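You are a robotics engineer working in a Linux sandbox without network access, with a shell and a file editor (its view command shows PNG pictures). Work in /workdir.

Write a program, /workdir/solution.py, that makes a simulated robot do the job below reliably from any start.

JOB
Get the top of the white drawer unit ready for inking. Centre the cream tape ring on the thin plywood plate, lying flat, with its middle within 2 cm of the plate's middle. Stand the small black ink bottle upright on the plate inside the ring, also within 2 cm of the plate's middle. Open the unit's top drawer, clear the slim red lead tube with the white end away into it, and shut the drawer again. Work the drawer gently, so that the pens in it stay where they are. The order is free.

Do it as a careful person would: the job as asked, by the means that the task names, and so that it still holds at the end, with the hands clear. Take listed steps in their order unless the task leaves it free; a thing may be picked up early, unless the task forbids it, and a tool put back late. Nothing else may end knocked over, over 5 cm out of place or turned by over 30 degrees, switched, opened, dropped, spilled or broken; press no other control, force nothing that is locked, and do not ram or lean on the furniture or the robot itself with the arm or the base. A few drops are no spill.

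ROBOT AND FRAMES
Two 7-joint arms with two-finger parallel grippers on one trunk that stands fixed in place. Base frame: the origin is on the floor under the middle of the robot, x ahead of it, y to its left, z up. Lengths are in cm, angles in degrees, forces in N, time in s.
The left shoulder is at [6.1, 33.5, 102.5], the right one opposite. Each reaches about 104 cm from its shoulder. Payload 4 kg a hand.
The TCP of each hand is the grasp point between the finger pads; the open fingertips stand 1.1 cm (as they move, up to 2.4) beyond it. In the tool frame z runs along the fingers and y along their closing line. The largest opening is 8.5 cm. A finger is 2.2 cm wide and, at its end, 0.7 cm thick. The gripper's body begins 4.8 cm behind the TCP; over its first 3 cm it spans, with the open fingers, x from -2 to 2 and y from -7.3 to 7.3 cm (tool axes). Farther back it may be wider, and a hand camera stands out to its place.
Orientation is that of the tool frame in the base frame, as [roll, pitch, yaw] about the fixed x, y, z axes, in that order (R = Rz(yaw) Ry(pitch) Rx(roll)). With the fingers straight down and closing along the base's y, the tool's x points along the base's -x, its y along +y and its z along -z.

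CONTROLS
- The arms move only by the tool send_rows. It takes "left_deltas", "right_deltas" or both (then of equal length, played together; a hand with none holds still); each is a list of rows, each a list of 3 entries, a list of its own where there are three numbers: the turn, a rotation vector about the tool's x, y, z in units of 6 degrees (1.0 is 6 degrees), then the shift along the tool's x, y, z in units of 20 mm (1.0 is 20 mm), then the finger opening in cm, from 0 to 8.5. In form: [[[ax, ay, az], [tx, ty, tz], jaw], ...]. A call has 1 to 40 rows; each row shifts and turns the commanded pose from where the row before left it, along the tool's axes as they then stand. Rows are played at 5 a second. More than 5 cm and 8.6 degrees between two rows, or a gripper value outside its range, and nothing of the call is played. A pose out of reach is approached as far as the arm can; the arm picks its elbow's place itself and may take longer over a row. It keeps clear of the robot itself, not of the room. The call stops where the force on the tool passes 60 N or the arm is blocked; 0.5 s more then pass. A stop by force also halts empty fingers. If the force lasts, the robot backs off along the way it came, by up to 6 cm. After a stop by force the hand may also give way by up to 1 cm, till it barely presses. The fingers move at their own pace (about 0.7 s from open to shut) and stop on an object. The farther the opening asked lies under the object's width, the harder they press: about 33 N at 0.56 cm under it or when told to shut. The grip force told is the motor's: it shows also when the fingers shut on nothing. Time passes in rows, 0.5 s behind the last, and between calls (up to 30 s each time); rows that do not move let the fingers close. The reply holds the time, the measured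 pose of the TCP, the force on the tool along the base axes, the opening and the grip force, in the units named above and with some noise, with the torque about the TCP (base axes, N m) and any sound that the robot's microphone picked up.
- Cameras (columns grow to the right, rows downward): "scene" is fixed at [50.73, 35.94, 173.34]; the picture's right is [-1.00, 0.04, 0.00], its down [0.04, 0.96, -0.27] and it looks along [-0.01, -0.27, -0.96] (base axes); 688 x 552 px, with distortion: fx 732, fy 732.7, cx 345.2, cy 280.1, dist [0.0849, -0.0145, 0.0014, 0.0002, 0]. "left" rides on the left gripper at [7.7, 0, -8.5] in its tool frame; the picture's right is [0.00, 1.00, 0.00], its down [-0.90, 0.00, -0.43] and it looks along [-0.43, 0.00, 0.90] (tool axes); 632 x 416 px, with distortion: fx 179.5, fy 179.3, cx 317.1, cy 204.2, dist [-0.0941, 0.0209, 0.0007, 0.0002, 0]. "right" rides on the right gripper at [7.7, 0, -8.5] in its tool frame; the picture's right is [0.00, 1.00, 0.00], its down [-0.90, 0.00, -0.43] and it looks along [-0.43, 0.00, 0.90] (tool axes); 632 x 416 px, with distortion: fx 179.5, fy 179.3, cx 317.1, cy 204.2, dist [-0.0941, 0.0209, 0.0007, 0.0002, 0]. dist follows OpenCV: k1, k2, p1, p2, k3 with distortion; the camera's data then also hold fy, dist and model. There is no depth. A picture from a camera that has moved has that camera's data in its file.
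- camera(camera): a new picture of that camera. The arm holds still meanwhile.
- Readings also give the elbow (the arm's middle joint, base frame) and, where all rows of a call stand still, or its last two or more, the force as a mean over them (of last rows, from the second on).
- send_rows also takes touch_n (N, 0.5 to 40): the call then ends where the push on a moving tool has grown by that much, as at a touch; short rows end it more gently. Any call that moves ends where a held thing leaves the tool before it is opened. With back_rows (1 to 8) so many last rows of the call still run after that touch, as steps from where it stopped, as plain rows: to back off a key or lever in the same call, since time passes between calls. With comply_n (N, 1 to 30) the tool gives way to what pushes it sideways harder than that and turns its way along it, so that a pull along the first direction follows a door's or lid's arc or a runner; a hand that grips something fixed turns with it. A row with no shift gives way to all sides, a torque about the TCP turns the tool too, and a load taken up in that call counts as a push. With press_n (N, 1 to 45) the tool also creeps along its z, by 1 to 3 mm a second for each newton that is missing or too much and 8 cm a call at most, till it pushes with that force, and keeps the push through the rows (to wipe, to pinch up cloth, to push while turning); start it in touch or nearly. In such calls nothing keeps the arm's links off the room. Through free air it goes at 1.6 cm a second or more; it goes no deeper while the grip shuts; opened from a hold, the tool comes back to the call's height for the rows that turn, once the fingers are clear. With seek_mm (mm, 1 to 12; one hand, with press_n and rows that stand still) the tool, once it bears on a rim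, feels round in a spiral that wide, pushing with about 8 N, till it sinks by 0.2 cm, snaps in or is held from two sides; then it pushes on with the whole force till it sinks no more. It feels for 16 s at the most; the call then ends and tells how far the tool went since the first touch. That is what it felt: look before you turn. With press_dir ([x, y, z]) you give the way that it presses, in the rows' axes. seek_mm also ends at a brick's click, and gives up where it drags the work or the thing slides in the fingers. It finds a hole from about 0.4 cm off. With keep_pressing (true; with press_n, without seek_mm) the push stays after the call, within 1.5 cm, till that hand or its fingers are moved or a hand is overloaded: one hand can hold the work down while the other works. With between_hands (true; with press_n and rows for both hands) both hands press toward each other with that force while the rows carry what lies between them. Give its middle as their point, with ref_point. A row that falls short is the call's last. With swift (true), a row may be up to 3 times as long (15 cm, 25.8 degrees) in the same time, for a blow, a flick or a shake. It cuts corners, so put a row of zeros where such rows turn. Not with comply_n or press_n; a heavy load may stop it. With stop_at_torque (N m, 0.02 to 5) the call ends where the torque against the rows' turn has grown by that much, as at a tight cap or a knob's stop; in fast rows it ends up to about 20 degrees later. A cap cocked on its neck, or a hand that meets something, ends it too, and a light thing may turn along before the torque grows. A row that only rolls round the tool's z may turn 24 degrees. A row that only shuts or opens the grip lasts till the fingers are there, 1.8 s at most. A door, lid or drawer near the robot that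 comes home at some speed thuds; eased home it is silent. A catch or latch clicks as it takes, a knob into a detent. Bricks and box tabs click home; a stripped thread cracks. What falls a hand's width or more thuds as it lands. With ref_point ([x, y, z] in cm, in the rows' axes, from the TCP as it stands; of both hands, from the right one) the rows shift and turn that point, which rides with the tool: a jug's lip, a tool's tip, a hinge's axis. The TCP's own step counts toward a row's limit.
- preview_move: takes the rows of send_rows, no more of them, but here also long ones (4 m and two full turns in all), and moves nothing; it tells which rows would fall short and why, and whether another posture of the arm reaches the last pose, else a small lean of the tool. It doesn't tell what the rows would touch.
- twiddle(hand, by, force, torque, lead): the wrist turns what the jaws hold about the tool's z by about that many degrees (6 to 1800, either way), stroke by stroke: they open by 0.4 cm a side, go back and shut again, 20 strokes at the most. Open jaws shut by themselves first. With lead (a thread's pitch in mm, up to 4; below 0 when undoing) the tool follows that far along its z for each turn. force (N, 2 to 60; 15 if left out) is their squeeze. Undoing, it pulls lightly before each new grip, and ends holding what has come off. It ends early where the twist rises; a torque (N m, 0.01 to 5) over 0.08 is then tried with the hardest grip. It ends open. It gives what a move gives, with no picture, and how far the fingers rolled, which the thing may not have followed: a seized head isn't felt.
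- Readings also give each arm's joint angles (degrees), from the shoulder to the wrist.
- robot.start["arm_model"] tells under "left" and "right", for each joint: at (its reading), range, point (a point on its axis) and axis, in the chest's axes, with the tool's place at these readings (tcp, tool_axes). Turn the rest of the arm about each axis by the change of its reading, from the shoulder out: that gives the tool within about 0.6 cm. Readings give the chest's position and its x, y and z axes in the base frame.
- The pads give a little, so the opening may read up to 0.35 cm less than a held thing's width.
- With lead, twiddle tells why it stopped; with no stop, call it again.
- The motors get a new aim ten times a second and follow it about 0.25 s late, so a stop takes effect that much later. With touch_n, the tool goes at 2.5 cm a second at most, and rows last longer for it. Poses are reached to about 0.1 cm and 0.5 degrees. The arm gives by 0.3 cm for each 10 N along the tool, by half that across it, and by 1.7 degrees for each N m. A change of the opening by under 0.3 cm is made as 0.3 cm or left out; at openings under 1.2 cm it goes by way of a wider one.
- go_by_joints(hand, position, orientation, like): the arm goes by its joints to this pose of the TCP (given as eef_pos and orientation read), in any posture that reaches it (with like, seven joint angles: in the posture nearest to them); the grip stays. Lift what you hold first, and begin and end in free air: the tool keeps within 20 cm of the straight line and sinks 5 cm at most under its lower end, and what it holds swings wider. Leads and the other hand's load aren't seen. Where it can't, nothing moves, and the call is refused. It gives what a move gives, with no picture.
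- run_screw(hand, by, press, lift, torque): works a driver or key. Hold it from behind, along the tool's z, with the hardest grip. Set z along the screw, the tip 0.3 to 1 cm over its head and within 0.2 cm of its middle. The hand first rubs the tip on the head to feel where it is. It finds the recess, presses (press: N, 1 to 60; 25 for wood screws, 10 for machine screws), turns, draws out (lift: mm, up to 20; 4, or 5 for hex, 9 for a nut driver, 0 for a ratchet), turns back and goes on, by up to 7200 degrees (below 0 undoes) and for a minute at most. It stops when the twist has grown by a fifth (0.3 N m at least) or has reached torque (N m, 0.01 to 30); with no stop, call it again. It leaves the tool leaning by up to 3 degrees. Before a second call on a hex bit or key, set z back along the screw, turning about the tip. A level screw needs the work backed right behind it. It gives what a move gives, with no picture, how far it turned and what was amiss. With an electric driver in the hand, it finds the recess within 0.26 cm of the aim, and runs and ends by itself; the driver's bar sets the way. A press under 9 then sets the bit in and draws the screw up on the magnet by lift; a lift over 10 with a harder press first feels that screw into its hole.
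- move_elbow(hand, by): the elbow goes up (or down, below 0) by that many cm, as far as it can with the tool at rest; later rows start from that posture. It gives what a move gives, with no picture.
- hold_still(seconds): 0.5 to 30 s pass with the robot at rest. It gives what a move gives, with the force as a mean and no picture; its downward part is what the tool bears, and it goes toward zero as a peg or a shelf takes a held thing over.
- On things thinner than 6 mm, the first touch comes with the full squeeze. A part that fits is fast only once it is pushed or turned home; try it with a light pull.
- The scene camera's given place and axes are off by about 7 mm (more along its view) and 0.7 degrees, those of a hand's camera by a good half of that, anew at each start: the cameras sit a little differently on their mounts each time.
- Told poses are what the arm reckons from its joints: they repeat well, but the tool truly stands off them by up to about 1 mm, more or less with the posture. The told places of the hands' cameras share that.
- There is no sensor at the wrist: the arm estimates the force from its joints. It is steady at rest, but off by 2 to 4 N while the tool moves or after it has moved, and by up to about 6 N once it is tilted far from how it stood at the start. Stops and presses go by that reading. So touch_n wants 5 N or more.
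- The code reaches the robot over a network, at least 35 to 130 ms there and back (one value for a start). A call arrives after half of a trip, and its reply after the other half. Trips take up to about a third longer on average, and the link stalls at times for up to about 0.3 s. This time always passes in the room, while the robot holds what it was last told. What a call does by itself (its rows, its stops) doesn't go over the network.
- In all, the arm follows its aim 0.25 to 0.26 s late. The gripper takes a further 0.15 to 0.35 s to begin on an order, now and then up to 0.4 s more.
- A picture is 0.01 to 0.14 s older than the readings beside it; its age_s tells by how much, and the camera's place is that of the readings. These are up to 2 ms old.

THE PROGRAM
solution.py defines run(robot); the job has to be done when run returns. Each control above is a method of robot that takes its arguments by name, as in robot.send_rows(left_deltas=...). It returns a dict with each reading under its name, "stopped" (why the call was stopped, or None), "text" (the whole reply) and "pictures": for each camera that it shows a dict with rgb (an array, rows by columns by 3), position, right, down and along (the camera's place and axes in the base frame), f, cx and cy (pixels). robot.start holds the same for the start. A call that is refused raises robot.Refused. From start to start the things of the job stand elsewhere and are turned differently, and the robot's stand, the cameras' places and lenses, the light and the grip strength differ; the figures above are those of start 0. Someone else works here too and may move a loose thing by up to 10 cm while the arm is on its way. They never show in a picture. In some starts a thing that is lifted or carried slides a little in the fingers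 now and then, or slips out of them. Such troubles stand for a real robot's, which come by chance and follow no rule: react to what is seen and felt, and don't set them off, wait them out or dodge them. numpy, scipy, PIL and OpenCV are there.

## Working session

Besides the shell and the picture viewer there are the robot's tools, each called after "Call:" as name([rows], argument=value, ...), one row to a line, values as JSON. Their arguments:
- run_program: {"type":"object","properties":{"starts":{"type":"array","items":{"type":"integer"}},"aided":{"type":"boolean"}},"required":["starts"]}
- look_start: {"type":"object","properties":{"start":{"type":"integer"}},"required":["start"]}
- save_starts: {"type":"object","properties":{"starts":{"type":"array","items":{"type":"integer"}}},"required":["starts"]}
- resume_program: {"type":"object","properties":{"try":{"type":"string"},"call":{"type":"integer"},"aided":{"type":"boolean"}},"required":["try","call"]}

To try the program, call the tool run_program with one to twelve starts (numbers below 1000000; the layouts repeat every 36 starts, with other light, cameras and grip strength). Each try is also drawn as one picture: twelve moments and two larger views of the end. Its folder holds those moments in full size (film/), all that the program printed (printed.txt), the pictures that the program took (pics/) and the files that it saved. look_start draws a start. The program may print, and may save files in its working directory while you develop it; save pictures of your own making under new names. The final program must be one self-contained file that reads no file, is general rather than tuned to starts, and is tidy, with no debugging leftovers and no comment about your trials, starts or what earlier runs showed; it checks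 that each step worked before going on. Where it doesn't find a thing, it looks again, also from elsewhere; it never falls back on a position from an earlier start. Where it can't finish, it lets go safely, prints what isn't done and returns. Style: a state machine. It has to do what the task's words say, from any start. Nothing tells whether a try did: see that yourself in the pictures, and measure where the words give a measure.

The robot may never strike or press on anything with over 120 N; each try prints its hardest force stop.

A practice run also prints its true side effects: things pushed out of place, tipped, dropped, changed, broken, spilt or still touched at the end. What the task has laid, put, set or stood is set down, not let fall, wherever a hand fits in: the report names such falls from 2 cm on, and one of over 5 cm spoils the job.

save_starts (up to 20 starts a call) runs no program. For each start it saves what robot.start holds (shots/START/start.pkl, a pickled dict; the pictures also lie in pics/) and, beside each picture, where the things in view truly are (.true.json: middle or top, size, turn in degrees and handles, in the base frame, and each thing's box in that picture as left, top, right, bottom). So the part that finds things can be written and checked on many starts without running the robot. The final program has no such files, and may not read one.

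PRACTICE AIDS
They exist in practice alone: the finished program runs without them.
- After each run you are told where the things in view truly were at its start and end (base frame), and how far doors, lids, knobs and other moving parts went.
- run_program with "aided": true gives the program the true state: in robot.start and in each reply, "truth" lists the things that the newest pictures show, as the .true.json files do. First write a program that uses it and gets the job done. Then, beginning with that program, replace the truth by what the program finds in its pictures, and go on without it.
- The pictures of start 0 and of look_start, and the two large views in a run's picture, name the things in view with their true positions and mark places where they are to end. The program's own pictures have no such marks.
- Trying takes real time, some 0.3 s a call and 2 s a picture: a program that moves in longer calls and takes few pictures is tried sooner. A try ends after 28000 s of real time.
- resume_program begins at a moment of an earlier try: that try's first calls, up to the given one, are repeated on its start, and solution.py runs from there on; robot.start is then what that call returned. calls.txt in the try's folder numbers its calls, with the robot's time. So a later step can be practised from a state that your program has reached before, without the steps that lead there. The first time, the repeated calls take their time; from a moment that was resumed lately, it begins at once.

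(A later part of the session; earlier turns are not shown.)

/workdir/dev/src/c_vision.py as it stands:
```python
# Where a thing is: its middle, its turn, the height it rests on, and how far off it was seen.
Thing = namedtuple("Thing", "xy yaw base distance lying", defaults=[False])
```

```bash
cd /workdir; ls -la . dev dev/src runs; cat dev/build.sh; cat dev/src/a_head.py
```

```text
.:
total 72
drwxr-xr-x  7 agent agent  4096 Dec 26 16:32 .
drwxr-xr-x 22 root  root   4096 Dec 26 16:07 ..
drwxr-xr-x  3 agent agent  4096 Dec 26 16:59 dev
drwxr-xr-x  2 agent agent  4096 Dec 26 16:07 pics
drwxr-xr-x  5 agent agent  4096 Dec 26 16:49 runs
drwxr-xr-x 38 agent agent  4096 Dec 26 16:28 shots
-rw-r--r--  1 agent agent 44293 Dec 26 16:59 solution.py
drwxr-xr-x  3 agent agent  4096 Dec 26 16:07 start0

dev:
total 6392
drwxr-xr-x 3 agent agent    4096 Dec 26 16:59 .
drwxr-xr-x 7 agent agent    4096 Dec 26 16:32 ..
-rwxr-xr-x 1 agent agent     396 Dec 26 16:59 build.sh
-rw-r--r-- 1 agent agent    1607 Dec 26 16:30 common.py
-rw-r--r-- 1 agent agent     964 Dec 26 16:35 hand.py
-rw-r--r-- 1 agent agent     886 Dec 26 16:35 hand2.py
-rw-r--r-- 1 agent agent    1094 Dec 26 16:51 hand3.py
-rw-r--r-- 1 agent agent    1557 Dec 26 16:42 iktest.py
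-rw-r--r-- 1 agent agent    3701 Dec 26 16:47 kin0.py
-rw-r--r-- 1 agent agent 1626712 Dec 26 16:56 m.png
-rw-r--r-- 1 agent agent  509860 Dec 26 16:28 m_left0.jpg
-rw-r--r-- 1 agent agent  517052 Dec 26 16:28 m_left1.jpg
-rw-r--r-- 1 agent agent  507148 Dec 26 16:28 m_left2.jpg
-rw-r--r-- 1 agent agent  495971 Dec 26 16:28 m_right0.jpg
-rw-r--r-- 1 agent agent  487528 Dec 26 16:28 m_right1.jpg
-rw-r--r-- 1 agent agent  473230 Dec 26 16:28 m_right2.jpg
-rw-r--r-- 1 agent agent  626173 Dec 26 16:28 m_scene0.jpg
-rw-r--r-- 1 agent agent  593251 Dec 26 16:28 m_scene1.jpg
-rw-r--r-- 1 agent agent  609254 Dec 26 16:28 m_scene2.jpg
-rw-r--r-- 1 agent agent    5420 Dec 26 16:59 mock.py
-rw-r--r-- 1 agent agent     715 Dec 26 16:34 mont.py
-rw-r--r-- 1 agent agent    2232 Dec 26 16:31 probe_base.py
-rw-r--r-- 1 agent agent    1611 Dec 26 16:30 room.py
drwxr-xr-x 2 agent agent    4096 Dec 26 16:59 src
-rw-r--r-- 1 agent agent     502 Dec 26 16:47 t.py
-rw-r--r-- 1 agent agent    1303 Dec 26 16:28 tab.py
-rw-r--r-- 1 agent agent    1801 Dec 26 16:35 tri1.py
-rw-r--r-- 1 agent agent    1426 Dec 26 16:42 tri2.py

dev/src:
total 64
drwxr-xr-x 2 agent agent  4096 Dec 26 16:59 .
drwxr-xr-x 3 agent agent  4096 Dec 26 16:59 ..
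-rw-r--r-- 1 agent agent  6379 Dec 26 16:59 a_head.py
-rw-r--r-- 1 agent agent 18460 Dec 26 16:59 b_arm.py
-rw-r--r-- 1 agent agent   173 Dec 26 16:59 c_vision.py
-rw-r--r-- 1 agent agent 15811 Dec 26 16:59 d_job.py
-rw-r--r-- 1 agent agent  2119 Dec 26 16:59 z_aided.py
-rw-r--r-- 1 agent agent  1311 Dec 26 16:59 z_trace.py

runs:
total 20
drwxr-xr-x 5 agent agent 4096 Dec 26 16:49 .
drwxr-xr-x 7 agent agent 4096 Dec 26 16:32 ..
drwxr-xr-x 4 agent agent 4096 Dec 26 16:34 003_start3
drwxr-xr-x 4 agent agent 4096 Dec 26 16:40 004_start3
drwxr-xr-x 4 agent agent 4096 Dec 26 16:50 005_start3
#!/bin/bash
cd /workdir/dev/src
case $1 in
aided) cat a_head.py b_arm.py c_vision.py d_job.py z_trace.py z_aided.py > /workdir/solution.py; echo -e "\ndef run(robot):\n    Aided(robot).run()" >> /workdir/solution.py;;
trace) cat a_head.py b_arm.py c_vision.py d_job.py z_trace.py z_dump.py > /workdir/solution.py;;
final) cat a_head.py b_arm.py c_vision.py d_job.py > /workdir/solution.py;;
esac
"""Get the top of the white drawer unit ready for inking.

A state machine (class Job) centres the tape ring on the plate, stands the ink bottle in
the ring and puts the red lead tube away in the top drawer. It finds the unit and the
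things in its pictures, plans every stroke for whichever arm does it best, looks again
just before it grips and checks each step before the next.

Lengths are in cm and angles in degrees; joint angles are in radians. Places are in the
unit's frame: the origin is on the floor under the middle of the top's front edge, x runs
to the back, y to the left and z up.
"""
import itertools
from collections import Counter, namedtuple
from enum import Enum, auto

import cv2
import numpy as np
from scipy.optimize import least_squares
from scipy.spatial.transform import Rotation

# ---------------------------------------------------------------------------- dimensions

TOP_Z, TOP_DEPTH, TOP_HALF_WIDTH = 70.0, 60.0, 18.0
BAR_X, BAR_Z, BAR_WIDTH, BAR_HALF_LENGTH = -2.8, 61.7, 0.9, 7.6     # handle of the shut drawer
FRONT_THICKNESS, FRONT_TOP_Z, FRONT_HALF_WIDTH = 1.8, 68.3, 16.0
FLOOR_Z, FLOOR_HALF_WIDTH, WALL_TOP_Z = 58.8, 14.2, 66.5            # inside the drawer
PLATE_LENGTH, PLATE_WIDTH, PLATE_HEIGHT = 16.0, 11.0, 0.4
RING_RADIUS, RING_BORE, RING_HEIGHT = 3.8, 2.6, 1.9
BOTTLE_RADIUS, BOTTLE_HEIGHT = 1.6, 7.0
TUBE_LENGTH, TUBE_WIDTH, TUBE_HEIGHT = 13.0, 1.6, 0.9
FULL_GAP, PAD_HALF_WIDTH = 8.5, 1.1

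DRAWER_TRAVEL = 22.0        # room for the tube and the hand that holds it
HOVER = 9.0                 # the hand looks from this far behind its grip
SIDES = ("left", "right")


class Setback(Exception):
    """A step did not work; the state machine recovers and looks again."""


# ------------------------------------------------------------------------------ geometry

def pose(position=(0, 0, 0), **turns):
    """A 4 x 4 pose at the position, turned about its own axes in the order given."""
    T = np.eye(4)
    T[:3, 3] = position
    for axis, angle in turns.items():
        T[:3, :3] = T[:3, :3] @ Rotation.from_euler(axis, angle, degrees=True).as_matrix()
    return T


def tool_pose(position, heading, tilt):
    """Fingers tilted from straight down toward the heading, the camera on the far side."""
    return pose(position, z=heading, y=-tilt, x=180)


def raised(T, height):
    return pose((0, 0, height)) @ T


def backed(T, distance):
    return T @ pose((0, 0, -distance))


def apply(T, points):
    """Points (m x 3) carried by one pose or by each of a stack of poses."""
    return np.asarray(points) @ np.swapaxes(T[..., :3, :3], -1, -2) + T[..., None, :3, 3]


def offset(a, b):
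    """The shift and the rotation vector (in a's axes) from pose a to pose b."""
    return b[:3, 3] - a[:3, 3], Rotation.from_matrix(a[:3, :3].T @ b[:3, :3]).as_rotvec(degrees=True)


def between(a, b, shares):
    """Poses on the straight way from a to b."""
    shift, turn = offset(a, b)
    poses = np.tile(a, (len(shares), 1, 1))
    poses[:, :3, 3] += np.outer(shares, shift)
    poses[:, :3, :3] = a[:3, :3] @ Rotation.from_rotvec(np.outer(shares, turn), degrees=True).as_matrix()
    return poses


def norm(v):
    return np.linalg.norm(v, axis=-1)


def direction(heading):
    return np.stack([np.cos(np.radians(heading)), np.sin(np.radians(heading))], axis=-1)


def bearing(v):
    return np.degrees(np.arctan2(v[1], v[0]))


def grid(*axes):
    """All combinations of the axes' values, one in each row."""
    return np.stack(np.meshgrid(*axes, indexing="ij"), axis=-1).reshape(-1, len(axes))


def solid(xy, yaw, half_sizes, heights, rounding=0.0):
    """An upright prism: a rectangle, grown by the rounding, between two heights."""
    return [*xy[:2], *direction(yaw), *half_sizes, rounding, *heights]


def box(xs, ys, heights, rounding=0.0, frame=np.eye(4)):
    middle = apply(frame, [[np.mean(xs), np.mean(ys), 0]])[0]
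    return solid(middle, bearing(frame[:, 0]), (np.ptp(xs) / 2, np.ptp(ys) / 2), heights, rounding)


def clearance(centres, radii, solids):
    """The least gap between the solids and the spheres (last axis of centres: x, y, z)."""
    x, y, cos, sin, half_x, half_y, rounding, low, high = np.array(solids).T
    dx, dy, z = centres[..., :1] - x, centres[..., 1:2] - y, centres[..., 2:]
    u, v = np.abs(dx * cos + dy * sin) - half_x, np.abs(dy * cos - dx * sin) - half_y
    flat = np.hypot(np.maximum(u, 0), np.maximum(v, 0)) + np.minimum(np.maximum(u, v), 0) - rounding
    upright = np.maximum(low - z, z - high)
    gaps = np.hypot(np.maximum(flat, 0), np.maximum(upright, 0)) + np.minimum(np.maximum(flat, upright), 0)
    return (gaps.min(axis=-1) - radii).min(axis=-1)


def furniture(base):
    """The unit, the furniture beside it and the robot's stand; base is the robot's frame."""
    return [
        box((0, TOP_DEPTH), (-TOP_HALF_WIDTH, TOP_HALF_WIDTH), (0, TOP_Z)),
        box((-3.5, 0), (-16.5, 16.5), (0, 57.3)),                   # lower drawers, if ajar
        box((-7, 0), (-8.5, 8.5), (0, 52)),                         # their handles
        box((5.1, 65), (25.5, 70), (0, 135), rounding=1.7),         # wire rack with its posts
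        box((5, 65), (45, 70), (0, 170)),                           # boxes on the rack
        box((-25, 65), (72, 150), (0, 84)),                         # desk beyond the rack
        box((-21, 70), (-150, -27), (0, 72)),                       # drawing board
        box((-10, 70), (-150, -26), (0, 81)),                       # things on the board
        box((-1, 60), (-30, -19.3), (0, 81)),                       # drafting arm
        box((-16, 16), (-51, 51), (0, 75), frame=base),             # the robot's table
        box((-5, -5), (0, 0), (0, 200), rounding=5, frame=base),    # its mast
        box((-100, -30), (-150, 150), (0, 200), frame=base),        # unseen space behind it
        box((-200, 200), (-200, 200), (166, 200)),                  # and overhead
    ]


def drawer_solids(travel):
    """The top drawer, pulled out that far."""
    xs = (-travel, 0.0)
    return [
        box((-travel, FRONT_THICKNESS - travel), (-FRONT_HALF_WIDTH, FRONT_HALF_WIDTH), (57, FRONT_TOP_Z)),
        box(xs, (-FRONT_HALF_WIDTH, FRONT_HALF_WIDTH), (57, FLOOR_Z)),
        box(xs, (FLOOR_HALF_WIDTH, FRONT_HALF_WIDTH), (57, WALL_TOP_Z)),
        box(xs, (-FRONT_HALF_WIDTH, -FLOOR_HALF_WIDTH), (57, WALL_TOP_Z)),
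    ]
```

```bash
cd /workdir; cat dev/src/b_arm.py
```

```text
# ------------------------------------------------------------------------- the robot's body

def fingertip(gap):
    """How far the fingertips stand beyond the TCP; they swing forward as they shut."""
    return min(2.4, np.sqrt(5.715 ** 2 - (gap / 2 - 0.55) ** 2) - 3.25)


def hand_spheres(gap):
    """Spheres (x, y, z, radius) in the tool's frame that enclose the gripper and its camera."""
    pad, tip, share = gap / 2, fingertip(gap), gap / FULL_GAP
    knee = np.array([0.6, pad + 2.3, tip - 5.2, 1.3])
    knuckle = np.array([0.6, 5.5 + 0.7 * share, -6.3 - 2.4 * share, 1.5])
    finger = np.array([
        [PAD_HALF_WIDTH, pad, tip, 0], [PAD_HALF_WIDTH, pad + 0.7, tip, 0],
        [0.75, pad + 0.4, tip - 1.1, 0.5], [0.6, pad + 0.7, tip - 2.5, 0.8],
        [0.5, pad + 1.1, tip - 3.8, 1.1], knee, (knee + knuckle) / 2, knuckle,
        [1.1, pad / 2 + 1.3, -5.4, 1.3]])
    body = np.array([
        [0, 1.9, -7.6, 2.8], [-5, 1, -9.3, 1.3], [-5, 1, -11.4, 1.3], [6.2, 2.8, -16, 3.6]])
    axis = [[0, 0, -11.5, 4.4], [0, 0, -14.5, 4.6], [0, 0, -18.5, 5.0], [8.3, 0, -9.9, 3.1]]
    return np.vstack([finger * [x, y, 1, 1] for x in (1, -1) for y in (1, -1)]
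                     + [body, body * [1, -1, 1, 1], axis])


class Arm:
    """Kinematics of one arm, for stacks of postures (n x 7)."""

    # Spheres along the links: from joint, to joint, share of the way, radius with a margin.
    LINKS = np.array([
        [1, 3, 0.25, 7.3], [1, 3, 0.45, 6.5], [1, 3, 0.65, 6.8], [1, 3, 0.83, 7.8], [3, 5, 0, 8.6],
        [3, 5, 0.22, 7.6], [3, 5, 0.42, 6.3], [3, 5, 0.6, 5.8], [3, 5, 0.8, 6.6], [5, 6, 0, 7.3],
        [5, 6, 0.45, 6.0]])
    FIRST_LOWER = 7         # from this sphere on, a link can meet the arm's own column

    def __init__(self, side, start):
        model, chest = start["arm_model"][side], np.array(start["chest axes"])
        origin = np.array(start["chest position"])
        self.side = side
        self.base = np.eye(4)
        self.given = np.radians(model["at"])
        self.low, self.high = np.radians(model["range"]).T
        self.points = model["point"] @ chest + origin
        self.axes = model["axis"] @ chest
        self.axes /= norm(self.axes)[:, None]
        self.skews = np.cross(np.eye(3), self.axes[:, None, :])
        self.tool = pose(model["tcp"] @ chest + origin)
        self.tool[:3, :3] = Rotation.from_matrix((model["tool_axes"] @ chest).T).as_matrix()
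        self.straight, points, axes = (part[0] for part in self.forward(np.zeros(7)))
        self.signs = np.sign(axes.sum(axis=1))
        self.upper, self.fore, self.hand = np.diff([*points[1::2, 2], self.straight[2, 3]])

    @property
    def shoulder(self):
        return apply(self.base, self.points[1:2])[0]

    def column(self):
        return solid(self.shoulder, 0, (0, 0), (0, self.shoulder[2] + 6), rounding=6.5)

    def forward(self, q):
        """The tool's pose and each joint's point and axis."""
        angles = (np.atleast_2d(q) - self.given)[..., None, None]
        T = np.zeros(angles.shape[:2] + (4, 4))
        R = T[..., :3, :3]
        R[:] = np.eye(3) + np.sin(angles) * self.skews + (1 - np.cos(angles)) * (self.skews @ self.skews)
        T[..., :3, 3] = self.points - (R @ self.points[..., None])[..., 0]
        T[..., 3, 3] = 1
        for i in range(7):
            T[:, i] = (T[:, i - 1] if i else self.base) @ T[:, i]
        points = (R @ self.points[..., None])[..., 0] + T[..., :3, 3]
        return T[:, 6] @ self.tool, points, (R @ self.axes[..., None])[..., 0]

    def step(self, q, target, rounds=2):
        """Least joint motion to a nearby pose, as the robot's own controller makes it."""
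        for _ in range(rounds):
            T, points, axes = self.forward(q)
            J = np.concatenate([np.cross(axes, T[:, None, :3, 3] - points) / 100, axes], axis=2)
            error = np.hstack([(target[:3, 3] - T[:, :3, 3]) / 100,
                               np.cross(T[:, :3, :3], target[:3, :3], axis=-2).sum(axis=2) / 2])
            q = q + (J @ np.linalg.solve(np.swapaxes(J, 1, 2) @ J + 1e-5 * np.eye(6), error[..., None]))[..., 0]
        return q

    def reaches(self, target):
        span = norm(target[:3, 3] - self.hand * target[:3, 2] - self.shoulder)
        return 26 < span < self.upper + self.fore - 0.3

    def postures(self, target):
        """Postures for a pose within reach, the elbow swung to many places."""
        line = target[:3, 3] - self.hand * target[:3, 2] - self.shoulder
        span = norm(line)
        line = line / span
        aside = np.cross([0, 0, 1], line) / norm(line[:2])
        out = direction(np.arange(-108, 109, 12)) @ [np.cross(line, aside), aside]
        lean = np.arccos((self.upper ** 2 + span ** 2 - self.fore ** 2) / (2 * self.upper * span))
        bend = np.arccos((span ** 2 - self.upper ** 2 - self.fore ** 2) / (2 * self.upper * self.fore))
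        along, hinge = np.cos(lean) * line + np.sin(lean) * out, np.cross(out, line)
        upper = Rotation.from_matrix(np.stack([np.cross(hinge, along), hinge, along], axis=2))
        fore = upper * Rotation.from_euler("y", bend)
        hand = Rotation.from_matrix(target[:3, :3] @ self.straight[:3, :3].T)
        shoulder, wrist = (self.both_branches(turn) for turn in (
            Rotation.from_matrix(self.base[:3, :3]).inv() * upper, fore.inv() * hand))
        q = np.vstack([np.c_[s, np.full(len(s), bend), w] for s in shoulder for w in wrist]) * self.signs
        return self.step((q + np.pi) % (2 * np.pi) - np.pi, target, rounds=4)

    @staticmethod
    def both_branches(turn):
        """The two sets of roll, bend and roll angles that make the turn."""
        M = turn.as_matrix()
        angles = np.c_[np.arctan2(M[:, 1, 2], M[:, 0, 2]), np.arccos(np.clip(M[:, 2, 2], -1, 1)),
                       np.arctan2(M[:, 2, 1], -M[:, 2, 0])]
        return angles, angles * [1, -1, 1] + [np.pi, 0, np.pi]

    def joint_room(self, q):
        """Degrees left to the nearest joint stop."""
        return np.degrees(np.minimum(q - self.low, self.high - q).min(axis=-1))

    def link_spheres(self, points):
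        first, last = self.LINKS[:, :2].astype(int).T
        share = self.LINKS[:, 2:3]
        return (1 - share) * points[:, first] + share * points[:, last], self.LINKS[:, 3]

    def spheres(self, q, gap):
        """Centres and radii of the spheres that enclose links and hand."""
        T, points, _ = self.forward(q)
        hand, (centres, radii) = hand_spheres(gap), self.link_spheres(points)
        return np.hstack([centres, apply(T, hand[:, :3])]), np.r_[radii, hand[:, 3]]

    def gap_to(self, solids, centres, radii):
        """The least gap of the arm's spheres to the solids and to its own column."""
        lower = slice(self.FIRST_LOWER, None)
        return np.minimum(clearance(centres, radii, solids),
                          clearance(centres[:, lower], radii[lower], [self.column()]))


# ------------------------------------------------------------------------------ planning

# A straight stretch of a stroke: where it ends, the finger gap on the way, what is to be
# kept clear of, and spheres (tool frame) for the thing that is carried.
Leg = namedtuple("Leg", "pose gap solids load", defaults=[np.zeros((0, 4))])
Plan = namedtuple("Plan", "cost arm choice postures")


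def leg_poses(start, leg):
    shift, turn = offset(start, leg.pose)
    count = int(max(norm(shift) / 2.0, norm(turn) / 8.0)) + 1
    return between(start, leg.pose, np.linspace(0, 1, count + 1))


def hand_fits(legs, give=0.0):
    """Whether the hand and its load stay clear all along the legs."""
    for before, leg in zip(legs[:1] + legs, legs):
        spheres = np.vstack([hand_spheres(leg.gap), leg.load])
        centres = apply(leg_poses(before.pose, leg), spheres[:, :3])
        if clearance(centres, spheres[:, 3], leg.solids).min() < -give:
            return False
    return True


def follow(arm, q, legs, give=0.0):
    """Follow the legs from each posture. Gives the best one's cost and its way, or None.

    q is a pair: the postures and a cost for each. give relaxes the margins.
    """
    q, cost = q
    way, strain = q[None], np.zeros(len(q))
    for before, leg in zip(legs[:1] + legs, legs):
        for target in leg_poses(before.pose, leg):
            q = arm.step(way[-1], target)
            T, points, _ = arm.forward(q)
            gap, room = arm.gap_to(leg.solids, *arm.link_spheres(points)), arm.joint_room(q)
            stride = np.abs(q - way[-1]).max(axis=1)
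            strain = np.maximum(strain, np.maximum(1 - gap / 4, 0) + np.maximum(1 - room / 20, 0))
            keep = ((gap > -give) & (room > 7 - 4 * give) & (stride < 0.45 + give)
                    & (np.abs(T - target).max(axis=(1, 2)) < 0.1))
            if not keep.any():
                return None
            way, strain = np.concatenate([way, q[None]])[:, keep], strain[keep]
            cost = (cost + 0.25 * stride)[keep]
    cost = cost + 2 * strain
    return cost.min(), way[:, cost.argmin()]


def best_plan(arms, postures, penalties, choices, make_legs):
    """The cheapest way to do one of the choices, which are pairs of cost and parameters."""
    best = None
    options = [(cost + penalties[side], side, choice) for cost, choice in choices for side in arms]
    for cost, side, choice in sorted(options, key=lambda option: option[0]):
        if best and cost + 1.0 > best.cost:
            break
        arm = arms[side]
        legs = make_legs(arm, *choice)
        if not all(arm.reaches(leg.pose) for leg in legs) or not hand_fits(legs):
            continue
        q = arm.postures(legs[0].pose)
        travel = np.abs(q - postures[side]) * [1, 1, 1, 1, 1, 1, 0.5]
        costs = cost + 0.5 * travel.max(axis=1) + 0.15 * travel.sum(axis=1)
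        hopeful = costs < (best.cost if best else np.inf)
        result = follow(arm, (q[hopeful], costs[hopeful]), legs) if hopeful.any() else None
        if result and (best is None or result[0] < best.cost):
            best = Plan(result[0], arm, choice, result[1])
    return best


def joint_line(a, b, stride=0.035):
    return np.linspace(a, b, int(np.abs(b - a).max() / stride) + 2)


def find_route(arm, start, goal, gap_at, rng):
    """Postures from start to goal with clear joint-space lines between them, or None.

    gap_at(q) gives the clearance. Near an end that is itself tight, less is accepted.
    """
    ends, end_gaps = np.array([start, goal]), gap_at(np.array([start, goal]))

    def clear_share(a, b):
        q = joint_line(a, b)
        needed = (end_gaps - 0.3 + 4 * norm(q[:, None] - ends)).min(axis=1).clip(max=1.5)
        blocked = np.flatnonzero(gap_at(q) < needed)
        return (max(blocked[0] - 2, 0) / (len(q) - 1)) if len(blocked) else 1.0

    def grow(tree, target):
        way = min(tree, key=lambda way: norm(way[-1] - target))
        share = clear_share(way[-1], target)
        if share > 0:
            tree.append(way + [way[-1] + share * (target - way[-1])])
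        return share

    route = [start, goal] if clear_share(start, goal) == 1 else None
    trees = [[start]], [[goal]]
    for attempt in range(0 if route else 1500):
        spread = 0.4 + attempt / 600
        one, other = trees[attempt % 2], trees[1 - attempt % 2]
        target = rng.uniform(np.maximum(ends.min(axis=0) - spread, arm.low + 0.1),
                             np.minimum(ends.max(axis=0) + spread, arm.high - 0.1))
        if grow(one, target) > 0 and grow(other, one[-1][-1]) == 1:
            route = trees[0][-1] + trees[1][-1][-2::-1]
            break
    if route is None:
        return None
    for _ in range(120 if len(route) > 2 else 0):
        i, j = np.sort(rng.choice(len(route) - 1, 2, replace=False))
        a, b = (route[k] + rng.random() * (route[k + 1] - route[k]) for k in (i, j))
        if clear_share(a, b) == 1:
            route = route[:i + 1] + [a, b] + route[j + 1:]
    kept = [start]
    while len(route) > 1:
        skip = next(k for k in range(len(route) - 1, 0, -1) if k == 1 or clear_share(route[0], route[k]) == 1)
        route = route[skip:]
        kept.append(route[0])
    return kept


class Body:
    """The robot's controls in the unit's frame."""

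    def __init__(self, robot):
        self.robot = robot
        self.reading = robot.start
        self.arms = {side: Arm(side, robot.start) for side in SIDES}
        self.asked = {side: min(FULL_GAP, robot.start[side + "_finger_gap"]) for side in SIDES}
        self.base = np.eye(4)
        self.rng = np.random.default_rng(0)

    def set_base(self, base):
        self.base = base
        for arm in self.arms.values():
            arm.base = base

    def tcp(self, side):
        roll, pitch, yaw = self.reading[side + "_orientation"]
        return self.base @ pose(self.reading[side + "_eef_pos"], z=yaw, y=pitch, x=roll)

    def joints(self, side):
        return np.radians(self.reading[side + "_joint angles"])

    def gap(self, side):
        return float(np.clip(self.reading[side + "_finger_gap"], 0, FULL_GAP))

    def spheres(self, side):
        centres, radii = self.arms[side].spheres(self.joints(side), self.gap(side))
        return centres[0], radii

    def send(self, side, rows, **options):
        """Play the rows; gives the reason if they were stopped."""
        for first in range(0, len(rows), 40):
            try:
                self.reading = self.robot.send_rows(**{side + "_deltas": rows[first:first + 40]}, **options)
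            except self.robot.Refused as refusal:
                raise Setback(f"a move was refused: {refusal}") from None
            if self.reading["stopped"]:
                return self.reading["stopped"]
        return None

    def move(self, side, target, pace=2.5, ease=True, **options):
        """Go straight to the pose, by about pace cm in a row at the fastest."""
        start = self.tcp(side)
        shift, turn = offset(start, target)
        count = int(max(norm(shift) / pace, norm(turn) / min(8, 5 * pace)) * (1.5 if ease else 1)) + 1
        shares = np.linspace(0, 1, count + 1)
        poses = between(start, target, shares ** 2 * (3 - 2 * shares) if ease else shares)
        rows = []
        for a, b in zip(poses, poses[1:]):
            shift, turn = offset(a, b)
            rows.append([(turn / 6).tolist(), (shift @ a[:3, :3] / 2).tolist(), self.asked[side]])
        return self.send(side, rows, **options)

    def grip(self, side, gap):
        self.asked[side] = float(np.clip(gap, 0, FULL_GAP))
        self.send(side, [[[0, 0, 0], [0, 0, 0], self.asked[side]]] * 2)

    def hop(self, side, goal):
        """Go along a joint-space line, in parts where the tool would swing out too far."""
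        arm, start = self.arms[side], self.joints(side)
        poses = arm.forward(np.linspace(start, goal, 9))[0]
        track = poses[:, :3, 3]
        if (norm(track - np.linspace(track[0], track[-1], 9)).max() > 12
                or track[:, 2].min() < min(track[0, 2], track[-1, 2]) - 3):
            self.hop(side, (start + goal) / 2)
            self.hop(side, goal)
            return
        T = np.linalg.inv(self.base) @ poses[-1]
        yaw, pitch, roll = np.degrees([np.arctan2(T[1, 0], T[0, 0]), np.arcsin(np.clip(-T[2, 0], -1, 1)),
                                       np.arctan2(T[2, 1], T[2, 2])]).tolist()
        try:
            self.reading = self.robot.go_by_joints(hand=side, position=T[:3, 3].tolist(),
                                                   orientation=[roll, pitch, yaw], like=np.degrees(goal).tolist())
        except self.robot.Refused as refusal:
            raise Setback(f"a move was refused: {refusal}") from None
        if self.reading["stopped"] or np.abs(self.joints(side) - goal).max() > 0.25:
            raise Setback(f"the {side} arm did not arrive: {self.reading['stopped']}")

    def route(self, side, goal, solids, mind_other_arm):
        arm = self.arms[side]
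        other_centres, other_radii = self.spheres(other(side))

        def gap_at(q):
            centres, radii = arm.spheres(q, self.gap(side))
            gaps = arm.gap_to(solids, centres, radii)
            if mind_other_arm:
                gaps = np.minimum(gaps, sphere_gap(centres, radii, other_centres, other_radii) - 2)
            return gaps

        return find_route(arm, self.joints(side), goal, gap_at, self.rng)

    def travel(self, side, postures, solids):
        """Bring the arm to the first of the postures, with the other arm clear of them all."""
        route = self.route(side, postures[0], solids, mind_other_arm=False)
        if route is None:
            raise Setback(f"no clear way for the {side} arm")
        swept = np.vstack([joint_line(a, b, 0.15) for a, b in zip(route, route[1:])] + [postures[::2]])
        centres, radii = self.arms[side].spheres(swept, FULL_GAP)
        if sphere_gap(centres, radii, *self.spheres(other(side))).min() < 3:
            self.park(other(side), solids, centres.reshape(-1, 3), np.tile(radii, len(centres)))
        for goal in route[1:]:
            self.hop(side, goal)

    def park(self, side, solids, busy_centres, busy_radii):
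        """Fold the arm up somewhere clear of the busy space."""
        arm, now = self.arms[side], self.joints(side)
        q = np.array([[swing, lean, 0, bend, 0, min(180 - lean - bend, 100), np.degrees(now[6])]
                      for swing in range(-150, 151, 15) for lean in (0, -20) for bend in (125, 100, 75)])
        q = np.radians(q) * np.r_[arm.signs[:6], 1]
        centres, radii = arm.spheres(q, FULL_GAP)
        apart = np.array([sphere_gap(each, radii, busy_centres, busy_radii) for each in centres])
        cost = np.abs(q - now).max(axis=1) + 0.15 * np.maximum(15 - apart, 0)
        fit = np.flatnonzero((arm.gap_to(solids, centres, radii) > 2) & (apart > 4))
        for index in fit[np.argsort(cost[fit])][:3]:
            route = self.route(side, q[index], solids, mind_other_arm=True)
            if route:
                for goal in route[1:]:
                    self.hop(side, goal)
                return
        raise Setback(f"the {side} arm cannot get out of the way")


def other(side):
    return SIDES[1 - SIDES.index(side)]


def sphere_gap(centres, radii, other_centres, other_radii):
    """The least gap between each set of spheres in a stack and another set."""
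    return (norm(centres[..., None, :] - other_centres) - radii[:, None] - other_radii).min(axis=(-1, -2))
```

```bash
cd /workdir; cat dev/src/c_vision.py dev/src/d_job.py dev/src/z_aided.py dev/src/z_trace.py
```

```text
# Where a thing is: its middle, its turn, the height it rests on, and how far off it was seen.
Thing = namedtuple("Thing", "xy yaw base distance lying", defaults=[False])


# ------------------------------------------------------------------------------- strokes

def pinch(xy, lowest, heading, tilt, width):
    """The pose that has the upright line through xy well within the pads' faces.

    The fingertips, shut to the width, reach down to the lowest height.
    """
    sin, cos, tip = np.sin(np.radians(tilt)), np.cos(np.radians(tilt)), fingertip(width)
    ahead = tip * sin + np.sign(tilt) * (PAD_HALF_WIDTH * (cos - 1) - 0.4 * abs(sin))
    height = lowest + tip * cos + PAD_HALF_WIDTH * abs(sin)
    return tool_pose([*(xy - ahead * direction(heading)), height], heading, tilt)


def load_spheres(grip, centres, radius):
    """Spheres of a held thing in the tool's frame."""
    return np.c_[apply(np.linalg.inv(grip), centres), np.full(len(centres), radius)]


def round_choices():
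    """Ways to grip a round thing: swing from the line to the shoulder, tilt, lift."""
    return [(0.03 * tilt + abs(swing) / 90 + 1.5 * high, (swing, tilt, high))
            for tilt in (0, 12, 24, 34, 42, 48, 53, 57, 61) for high in (False, True)
            for swing in (0, 15, -15, 30, -30, 50, -50, 75, -75, 105, -105, 140, -140, 180)]


def thing_solid(name, thing):
    """What the hand has to keep clear of."""
    half_sizes, rounding, height = {
        "plate": ((PLATE_LENGTH / 2, PLATE_WIDTH / 2), 0.2, PLATE_HEIGHT),
        "ring": ((0, 0), RING_RADIUS + 0.3, RING_HEIGHT),
        "bottle": ((0, 0), BOTTLE_RADIUS + 0.6, BOTTLE_HEIGHT + 0.4),
        "tube": ((TUBE_LENGTH / 2, TUBE_WIDTH / 2), 0.3, TUBE_HEIGHT),
    }[name]
    if thing.lying:
        half_sizes, height = (BOTTLE_HEIGHT / 2 - BOTTLE_RADIUS, 0), 2 * BOTTLE_RADIUS + 0.2
    return solid(thing.xy, thing.yaw, half_sizes, (thing.base, thing.base + height), rounding)


# --------------------------------------------------------------------------- state machine

class State(Enum):
    FIND_UNIT = auto()
    SURVEY = auto()
    CHOOSE = auto()
    OPEN_DRAWER = auto()
    STOW_TUBE = auto()
    SHUT_DRAWER = auto()
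    CENTRE_RING = auto()
    STAND_BOTTLE = auto()
    RECOVER = auto()
    FINISH = auto()
    END = auto()


class Job:
    TRIES = 5

    def __init__(self, robot):
        self.robot = robot
        self.body = Body(robot)
        self.side = "right"         # the arm that worked last
        self.things = {}
        self.travel = 0.0           # how far the drawer stands out
        self.tries = Counter()
        self.checked = False        # nothing was touched since the last survey

    def run(self):
        state = State.FIND_UNIT
        while state is not State.END:
            try:
                state = getattr(self, state.name.lower())()
            except Setback as setback:
                print(f"{state.name}: {setback}")
                self.tries[State.RECOVER] += 1
                state = State.RECOVER if self.tries[State.RECOVER] < 15 else State.FINISH

    # ---- knowledge of the scene

    def solids(self, without=None, travel=None):
        travel = self.travel if travel is None else travel
        return (furniture(self.body.base) + drawer_solids(travel)
                + [thing_solid(name, thing) for name, thing in self.things.items() if name != without])

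    def free_solids(self):
        """All that a hand on its way has to pass, the handle included."""
        bar = BAR_X - self.travel
        return self.solids() + [box((bar, -self.travel), (-BAR_HALF_LENGTH, BAR_HALF_LENGTH),
                                    (BAR_Z - 0.5, BAR_Z + 0.5), rounding=0.5)]

    def off_centre(self, name):
        if name not in self.things or "plate" not in self.things:
            return np.inf
        return norm(self.things[name].xy - self.things["plate"].xy)

    def tube_stowed(self):
        return "tube" in self.things and self.things["tube"].base < WALL_TOP_Z

    def ring_done(self):
        return self.off_centre("ring") < 1.2

    def bottle_done(self):
        return (self.off_centre("bottle") < 1.7 and self.ring_done() and not self.things["bottle"].lying
                and norm(self.things["bottle"].xy - self.things["ring"].xy) < RING_BORE - BOTTLE_RADIUS + 0.3)

    # ---- motions shared by the states

    def plan(self, choices, make_legs):
        body = self.body
        penalties = {side: 0.0 if side == self.side else 1.0 for side in SIDES}
        plan = best_plan(body.arms, {side: body.joints(side) for side in SIDES}, penalties, choices, make_legs)
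        if plan is None:
            raise Setback("no arm has a clear way to do it")
        return plan

    def go_to_start(self, plan):
        self.body.travel(plan.arm.side, plan.postures, self.free_solids())
        self.side = plan.arm.side

    def view_from(self, aim, roll=0, distance=28):
        """Aim a hand's camera at the point and look."""
        solids = self.free_solids()

        def make_legs(arm, heading, tilt, turn):
            T = tool_pose((0, 0, 0), heading, tilt) @ pose(z=turn)
            T[:3, 3] = aim - apply(T @ self.eyes.mounts[arm.side], [[0, 0, distance]])[0]
            return [Leg(T, FULL_GAP, solids)]

        choices = [(abs(heading) / 25 + abs(tilt - 45) / 15, (heading, tilt, turn))
                   for heading in range(-80, 81, 20) for tilt in (15, 30, 45, 55) for turn in {roll, -roll}]
        self.go_to_start(self.plan(choices, make_legs))
        if self.body.asked[self.side] < FULL_GAP:
            self.body.grip(self.side, FULL_GAP)
        return self.look()

    def approach(self, name, choices, make_legs):
        """Hover behind the grip and look, till the legs suit what is seen there."""
        for _ in range(4):
            plan = self.plan(choices, make_legs)
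            self.go_to_start(plan)
            if name not in self.look():
                raise Setback(f"the {name} is not seen where it was")
            legs = make_legs(plan.arm, *plan.choice)
            here = [legs[0]._replace(pose=self.body.tcp(self.side))] + legs
            shift, turn = offset(here[0].pose, legs[0].pose)
            if (norm(shift) < 2 and norm(turn) < 10 and hand_fits(here, give=0.05)
                    and follow(plan.arm, (self.body.joints(self.side)[None], np.zeros(1)), here, give=0.8)):
                return legs
        raise Setback(f"the hand does not get in place over the {name}")

    def move(self, target, **options):
        stopped = self.body.move(self.side, target, **options)
        if stopped:
            raise Setback(f"the {self.side} hand was stopped: {stopped}")

    def feel(self, target, pace, force):
        """Go toward the pose till something bears; gives the distance that is left."""
        left = norm(target[:3, 3] - self.body.tcp(self.side)[:3, 3])
        for _ in range(4):
            stopped = self.body.move(self.side, target, pace=pace, ease=False, touch_n=force)
            before, left = left, norm(target[:3, 3] - self.body.tcp(self.side)[:3, 3])
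            if not stopped or left < 0.45 or before - left < 0.25:
                break
        return left

    def holds(self, width):
        return (width - 0.6 < self.body.gap(self.side) < width + 0.5
                and self.body.reading[self.side + "_finger_force"] > 5)

    def take(self, name, hover, grip, width):
        """From the hover, bring the open fingers round the thing and shut them on it."""
        self.checked = False
        if abs(self.body.asked[self.side] - grip.gap) > 0.1:
            self.body.grip(self.side, grip.gap)
        self.move(between(grip.pose, hover.pose, [0.6])[0])
        if self.feel(grip.pose, pace=0.5, force=9) > 0.5:
            raise Setback(f"the fingers met something on the way to the {name}")
        self.body.grip(self.side, width - 1.0)
        if not self.holds(width):
            raise Setback(f"the fingers missed the {name}")

    def transfer(self, name, legs, width):
        """Take the thing, carry it, set it down and draw back."""
        hover, grip, *carry, drop, away = legs
        self.take(name, hover, grip, width)
        del self.things[name]
        for leg in carry:
            self.move(leg.pose, pace=1.5)
            if not self.holds(width):
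                raise Setback(f"the {name} slipped out")
        self.move(between(drop.pose, carry[-1].pose, [min(1, 3 / norm(offset(drop.pose, carry[-1].pose)[0]))])[0])
        if self.feel(raised(drop.pose, -0.2), pace=0.25, force=6) > 1.3:
            raise Setback(f"the {name} does not come down")
        self.body.grip(self.side, away.gap)
        self.move(away.pose, pace=1.5)
        self.look()

    def round_legs(self, name, goal, width, gap, lowest, lift):
        """Makes the legs that take the ring or the bottle to the goal."""
        def make_legs(arm, swing, tilt, high):
            thing, solids = self.things[name], self.solids(without=name)
            grip, drop = (pinch(xy, base + lowest, bearing(xy - arm.shoulder[:2]) + swing, tilt, width)
                          for xy, base in ((thing.xy, thing.base), goal()))
            rim = thing.xy + (width / 2 - 0.3) * direction(np.arange(0, 360, 30))
            load = load_spheres(grip, np.c_[rim, np.full(len(rim), thing.base)], 0.6)
            level = TOP_Z + (BOTTLE_HEIGHT + 1.5 if high else lift)
            return [Leg(backed(grip, HOVER), gap, solids), Leg(grip, gap, solids),
                    Leg(raised(grip, level - thing.base), width, solids),
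                    Leg(raised(drop, level - goal()[1]), width, solids, load),
                    Leg(drop, width, solids), Leg(backed(drop, HOVER), gap, solids)]
        return make_legs

    def slide_drawer(self, goal):
        """Grip the handle and bring the hand to the goal; gives the legs for what follows."""
        def make_legs(arm, tilt, roll, swing):
            start, end = (tool_pose((BAR_X - travel, 0, BAR_Z), 0, tilt) @ pose(z=roll, y=swing)
                          @ pose((0, 0, 1.2 - fingertip(BAR_WIDTH))) for travel in (self.travel, goal))
            before, after = self.solids(), self.solids(travel=goal)
            return [Leg(backed(start, 6), 2.8, before), Leg(start, 2.8, before),
                    Leg(end, BAR_WIDTH, self.solids(travel=0)), Leg(backed(end, 5), 2.8, after)]

        choices = [(abs(tilt - 62) / 20 + abs(swing) / 30, (tilt, roll, swing))
                   for tilt in (46, 54, 62, 72, 82) for roll in (90, -90) for swing in (0, 15, -15, 30, -30, 42, -42)]
        hover, grip, end, away = self.approach("handle", choices, make_legs)
        self.take("handle", hover, grip, BAR_WIDTH)
        return end, away

    def glide(self, travel):
        """Slide the gripped drawer smoothly, so that nothing in it shifts."""
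        here = self.body.tcp(self.side)
        self.move(pose((self.travel - travel, 0, 0)) @ here, pace=0.82)
        if not self.holds(BAR_WIDTH):
            raise Setback("the handle slipped out")
        self.travel += here[0, 3] - self.body.tcp(self.side)[0, 3]

    def release_handle(self, away):
        self.body.grip(self.side, away.gap)
        self.move(away.pose, pace=1.5)
        self.look()

    # ---- states

    def survey(self):
        self.view_from((7, 0, TOP_Z))
        if not self.tries[State.SURVEY]:
            self.view_from((12, 0, TOP_Z), roll=70)
        self.tries[State.SURVEY] += 1
        self.checked = True
        return State.CHOOSE

    def choose(self):
        steps = []
        if not self.tube_stowed() and "tube" in self.things:
            steps.append(State.STOW_TUBE if self.travel > DRAWER_TRAVEL - 1.5 else State.OPEN_DRAWER)
        elif self.travel > 0.35:
            steps.append(State.SHUT_DRAWER)
        if not self.ring_done():
            steps.append(State.CENTRE_RING)
        elif not self.bottle_done():
            steps.append(State.STAND_BOTTLE)
        steps = [step for step in steps if self.tries[step] < self.TRIES]
        if not steps:
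            return State.FINISH if self.checked else State.SURVEY
        step = min(steps, key=lambda step: self.tries[step])
        self.tries[step] += 1
        return step

    def open_drawer(self):
        _, away = self.slide_drawer(DRAWER_TRAVEL)
        self.glide(DRAWER_TRAVEL)
        self.release_handle(away)
        return State.CHOOSE

    def shut_drawer(self):
        end, away = self.slide_drawer(0.0)
        self.glide(1.2)
        self.feel(pose((0.4, 0, 0)) @ end.pose, pace=0.15, force=8)
        self.release_handle(away)
        return State.CHOOSE

    def stow_tube(self):
        self.view_from((-self.travel / 2 - 3, 0, FLOOR_Z), distance=33)
        spots = self.free_spots()

        def make_legs(arm, flip, tilt, shift, skew, spot, turned, high):
            tube, solids = self.things["tube"], self.solids(without="tube")
            along = tube.yaw + flip
            grip = pinch(tube.xy + shift * direction(along), tube.base + 0.15, along + skew, tilt, TUBE_WIDTH)
            drop = pinch(spot + shift * direction(turned), FLOOR_Z + 0.15, turned, tilt, TUBE_WIDTH)
            line = tube.xy + np.outer(np.linspace(-6, 6, 7), direction(along + skew))
            load = load_spheres(grip, np.c_[line, np.full(len(line), tube.base + 0.7)], 1.3)
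            level = TOP_Z + (BOTTLE_HEIGHT + 1.5 if high else 1.8)
            over = raised(drop, level - FLOOR_Z)
            edge = pose((min(grip[0, 3], 7) - over[0, 3], 0, 0)) @ over
            gap = 4.5 + abs(skew) / 15
            return [Leg(backed(grip, HOVER), gap, solids), Leg(grip, gap, solids),
                    Leg(raised(grip, level - tube.base), TUBE_WIDTH, solids),
                    Leg(edge, TUBE_WIDTH, solids, load), Leg(over, TUBE_WIDTH, solids, load),
                    Leg(drop, TUBE_WIDTH, solids), Leg(raised(drop, 14), 3.2, solids)]

        choices = [(abs(tilt) / 25 + abs(shift) / 2 + abs(skew) / 8 + cost + 1.5 * high,
                    (flip, tilt, shift, skew, spot, turned, high))
                   for flip, tilt, shift, skew, (cost, spot), turned, high in itertools.product(
                       (0, 180), (0, 12, 22, 32, 42, -12, -22), (0, -2, 2), (0, 20, -20, 38, -38),
                       spots, (0, 180), (False, True))]
        self.transfer("tube", self.approach("tube", choices, make_legs), TUBE_WIDTH)
        return State.CHOOSE

    def centre_ring(self):
        width = 2 * RING_RADIUS
        make_legs = self.round_legs("ring", lambda: (self.things["plate"].xy, TOP_Z + PLATE_HEIGHT),
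                                    width, FULL_GAP, lowest=0.45, lift=1.7)
        self.transfer("ring", self.approach("ring", round_choices(), make_legs), width)
        return State.CHOOSE

    def stand_bottle(self):
        width = 2 * BOTTLE_RADIUS
        make_legs = self.round_legs("bottle", lambda: (self.things["ring"].xy, TOP_Z + PLATE_HEIGHT),
                                    width, 7.0, lowest=RING_HEIGHT + 0.45, lift=3.3)
        self.transfer("bottle", self.approach("bottle", round_choices(), make_legs), width)
        return State.CHOOSE

    def recover(self):
        body = self.body
        body.grip(self.side, min(FULL_GAP, body.gap(self.side) + 2.5))
        if body.tcp(self.side)[2, 3] < TOP_Z + 9:
            body.move(self.side, backed(body.tcp(self.side), 6), pace=1.0)
        self.look()
        return State.SURVEY

    def finish(self):
        done = {"the tape ring is not centred on the plate": self.ring_done(),
                "the ink bottle does not stand in the ring": self.bottle_done(),
                "the lead tube is not in the drawer": self.tube_stowed(),
                "the drawer is not shut": self.travel <= 0.35}
        missing = [words for words, ok in done.items() if not ok]
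        print("Not done: " + "; ".join(missing) + "." if missing else "The job is done.")
        return State.END


def run(robot):
    Job(robot).run()


# ---- development stand-in for the eyes (uses the practice aid) ----
import pickle, types, time
class Aided(Job):
    def find_unit(self):
        t=[t for t in self.robot.start['truth'] if t['name']=='white unit top drawer'][0]
        a=-np.array(t['axis']); a/=norm(a)
        o=np.array(t['handles'][0])+a*(t['now']-BAR_X); o[2]=0
        self.body.set_base(np.linalg.inv(pose(o,z=bearing(a))))
        self.eyes=types.SimpleNamespace(mounts={})
        for s in SIDES:
            p=self.robot.start['pictures'][s]; C=pose(p['position']); C[:3,:3]=np.array([p['right'],p['down'],p['along']]).T
            self.eyes.mounts[s]=np.linalg.inv(self.body.tcp(s))@self.body.base@C
        self.n=0; self.read(self.robot.start['truth'])
        return State.SURVEY
    def read(self,truth):
        B=self.body.base; seen=set()
        for t in truth:
            p=apply(B,[t['centre']])[0]
            if t['name']=='white unit top drawer': self.travel=t['now']; seen.add('handle')
            n={'drafting tape':'ring','plywood blank':'plate','ink bottle':'bottle','lead tube':'tube'}.get(t['name'])
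            if not n or abs(p[1])>19 or p[2]>85: continue
            if n=='tube' and p[2]<68 and p[1]>4: continue
            self.things[n]=Thing(p[:2],t['yaw']+bearing(B[:,0]),t['foot_top_z'][0],20,n=='bottle' and t['tilt']>45); seen.add(n)
        return seen
    def look(self):
        r=self.robot.camera(camera=self.side); self.n+=1
        seen=self.read(r['truth'])
        pic=dict(r['pictures'][self.side])
        pickle.dump(dict(pic=pic,truth=r['truth'],side=self.side,reading={k:v for k,v in self.body.reading.items() if k not in('pictures','truth','text')},base=self.body.base,things={k:tuple(v) for k,v in self.things.items()},travel=self.travel,seen=seen),open(f'look_{self.n:02d}.pkl','wb'))
        print('  look',self.n,self.side,round(self.travel,2),{k:(v.xy.round(1).tolist(),round(v.yaw),v.base) for k,v in self.things.items() if k in seen})
        return seen
    def free_spots(self):
        return [(abs(x-10)/4,np.array([FRONT_THICKNESS-self.travel+x,-6.5])) for x in (8.5,10,11.5)]


# ---- development trace ----
import time as _time
def _trace():
    op=Job.plan
    def plan(self,*a):
        t=_time.process_time(); p=op(self,*a)
        print('  plan',p.arm.side,[np.round(c,1).tolist() if not isinstance(c,bool) else c for c in p.choice],'cost %.1f'%p.cost,'q',np.degrees(p.postures[0]).round().astype(int).tolist(),'cpu %.1f'%(_time.process_time()-t)); return p
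    Job.plan=plan
    osend=Body.send
    def send(self,side,rows,**k):
        s=osend(self,side,rows,**k); r=self.reading
        print('    t%.0f'%r['clock'],side[0],len(rows),k or '',self.tcp(side)[:3,3].round(2).tolist(),'F',r[side+'_force'],'gap',r[side+'_finger_gap'],r[side+'_finger_force'],s or '',[l for l in r['text'].split('\n') if 'sound' in l or 'heard' in l] or ''); return s
    Body.send=send
    oh=Body.hop
    def hop(self,side,goal):
        q=self.joints(side); oh(self,side,goal)
        print('    t%.0f hop'%self.reading['clock'],side,np.degrees(goal-q).round().astype(int).tolist(),'err %.1f'%np.degrees(np.abs(goal-self.joints(side)).max()))
    Body.hop=hop
    for s in State:
        f=getattr(Job,s.name.lower(),None)
        if f and s is not State.CHOOSE:
            def g(self,f=f,s=s):
                print('==',s.name); return f(self)
            setattr(Job,s.name.lower(),g)
_trace()
```

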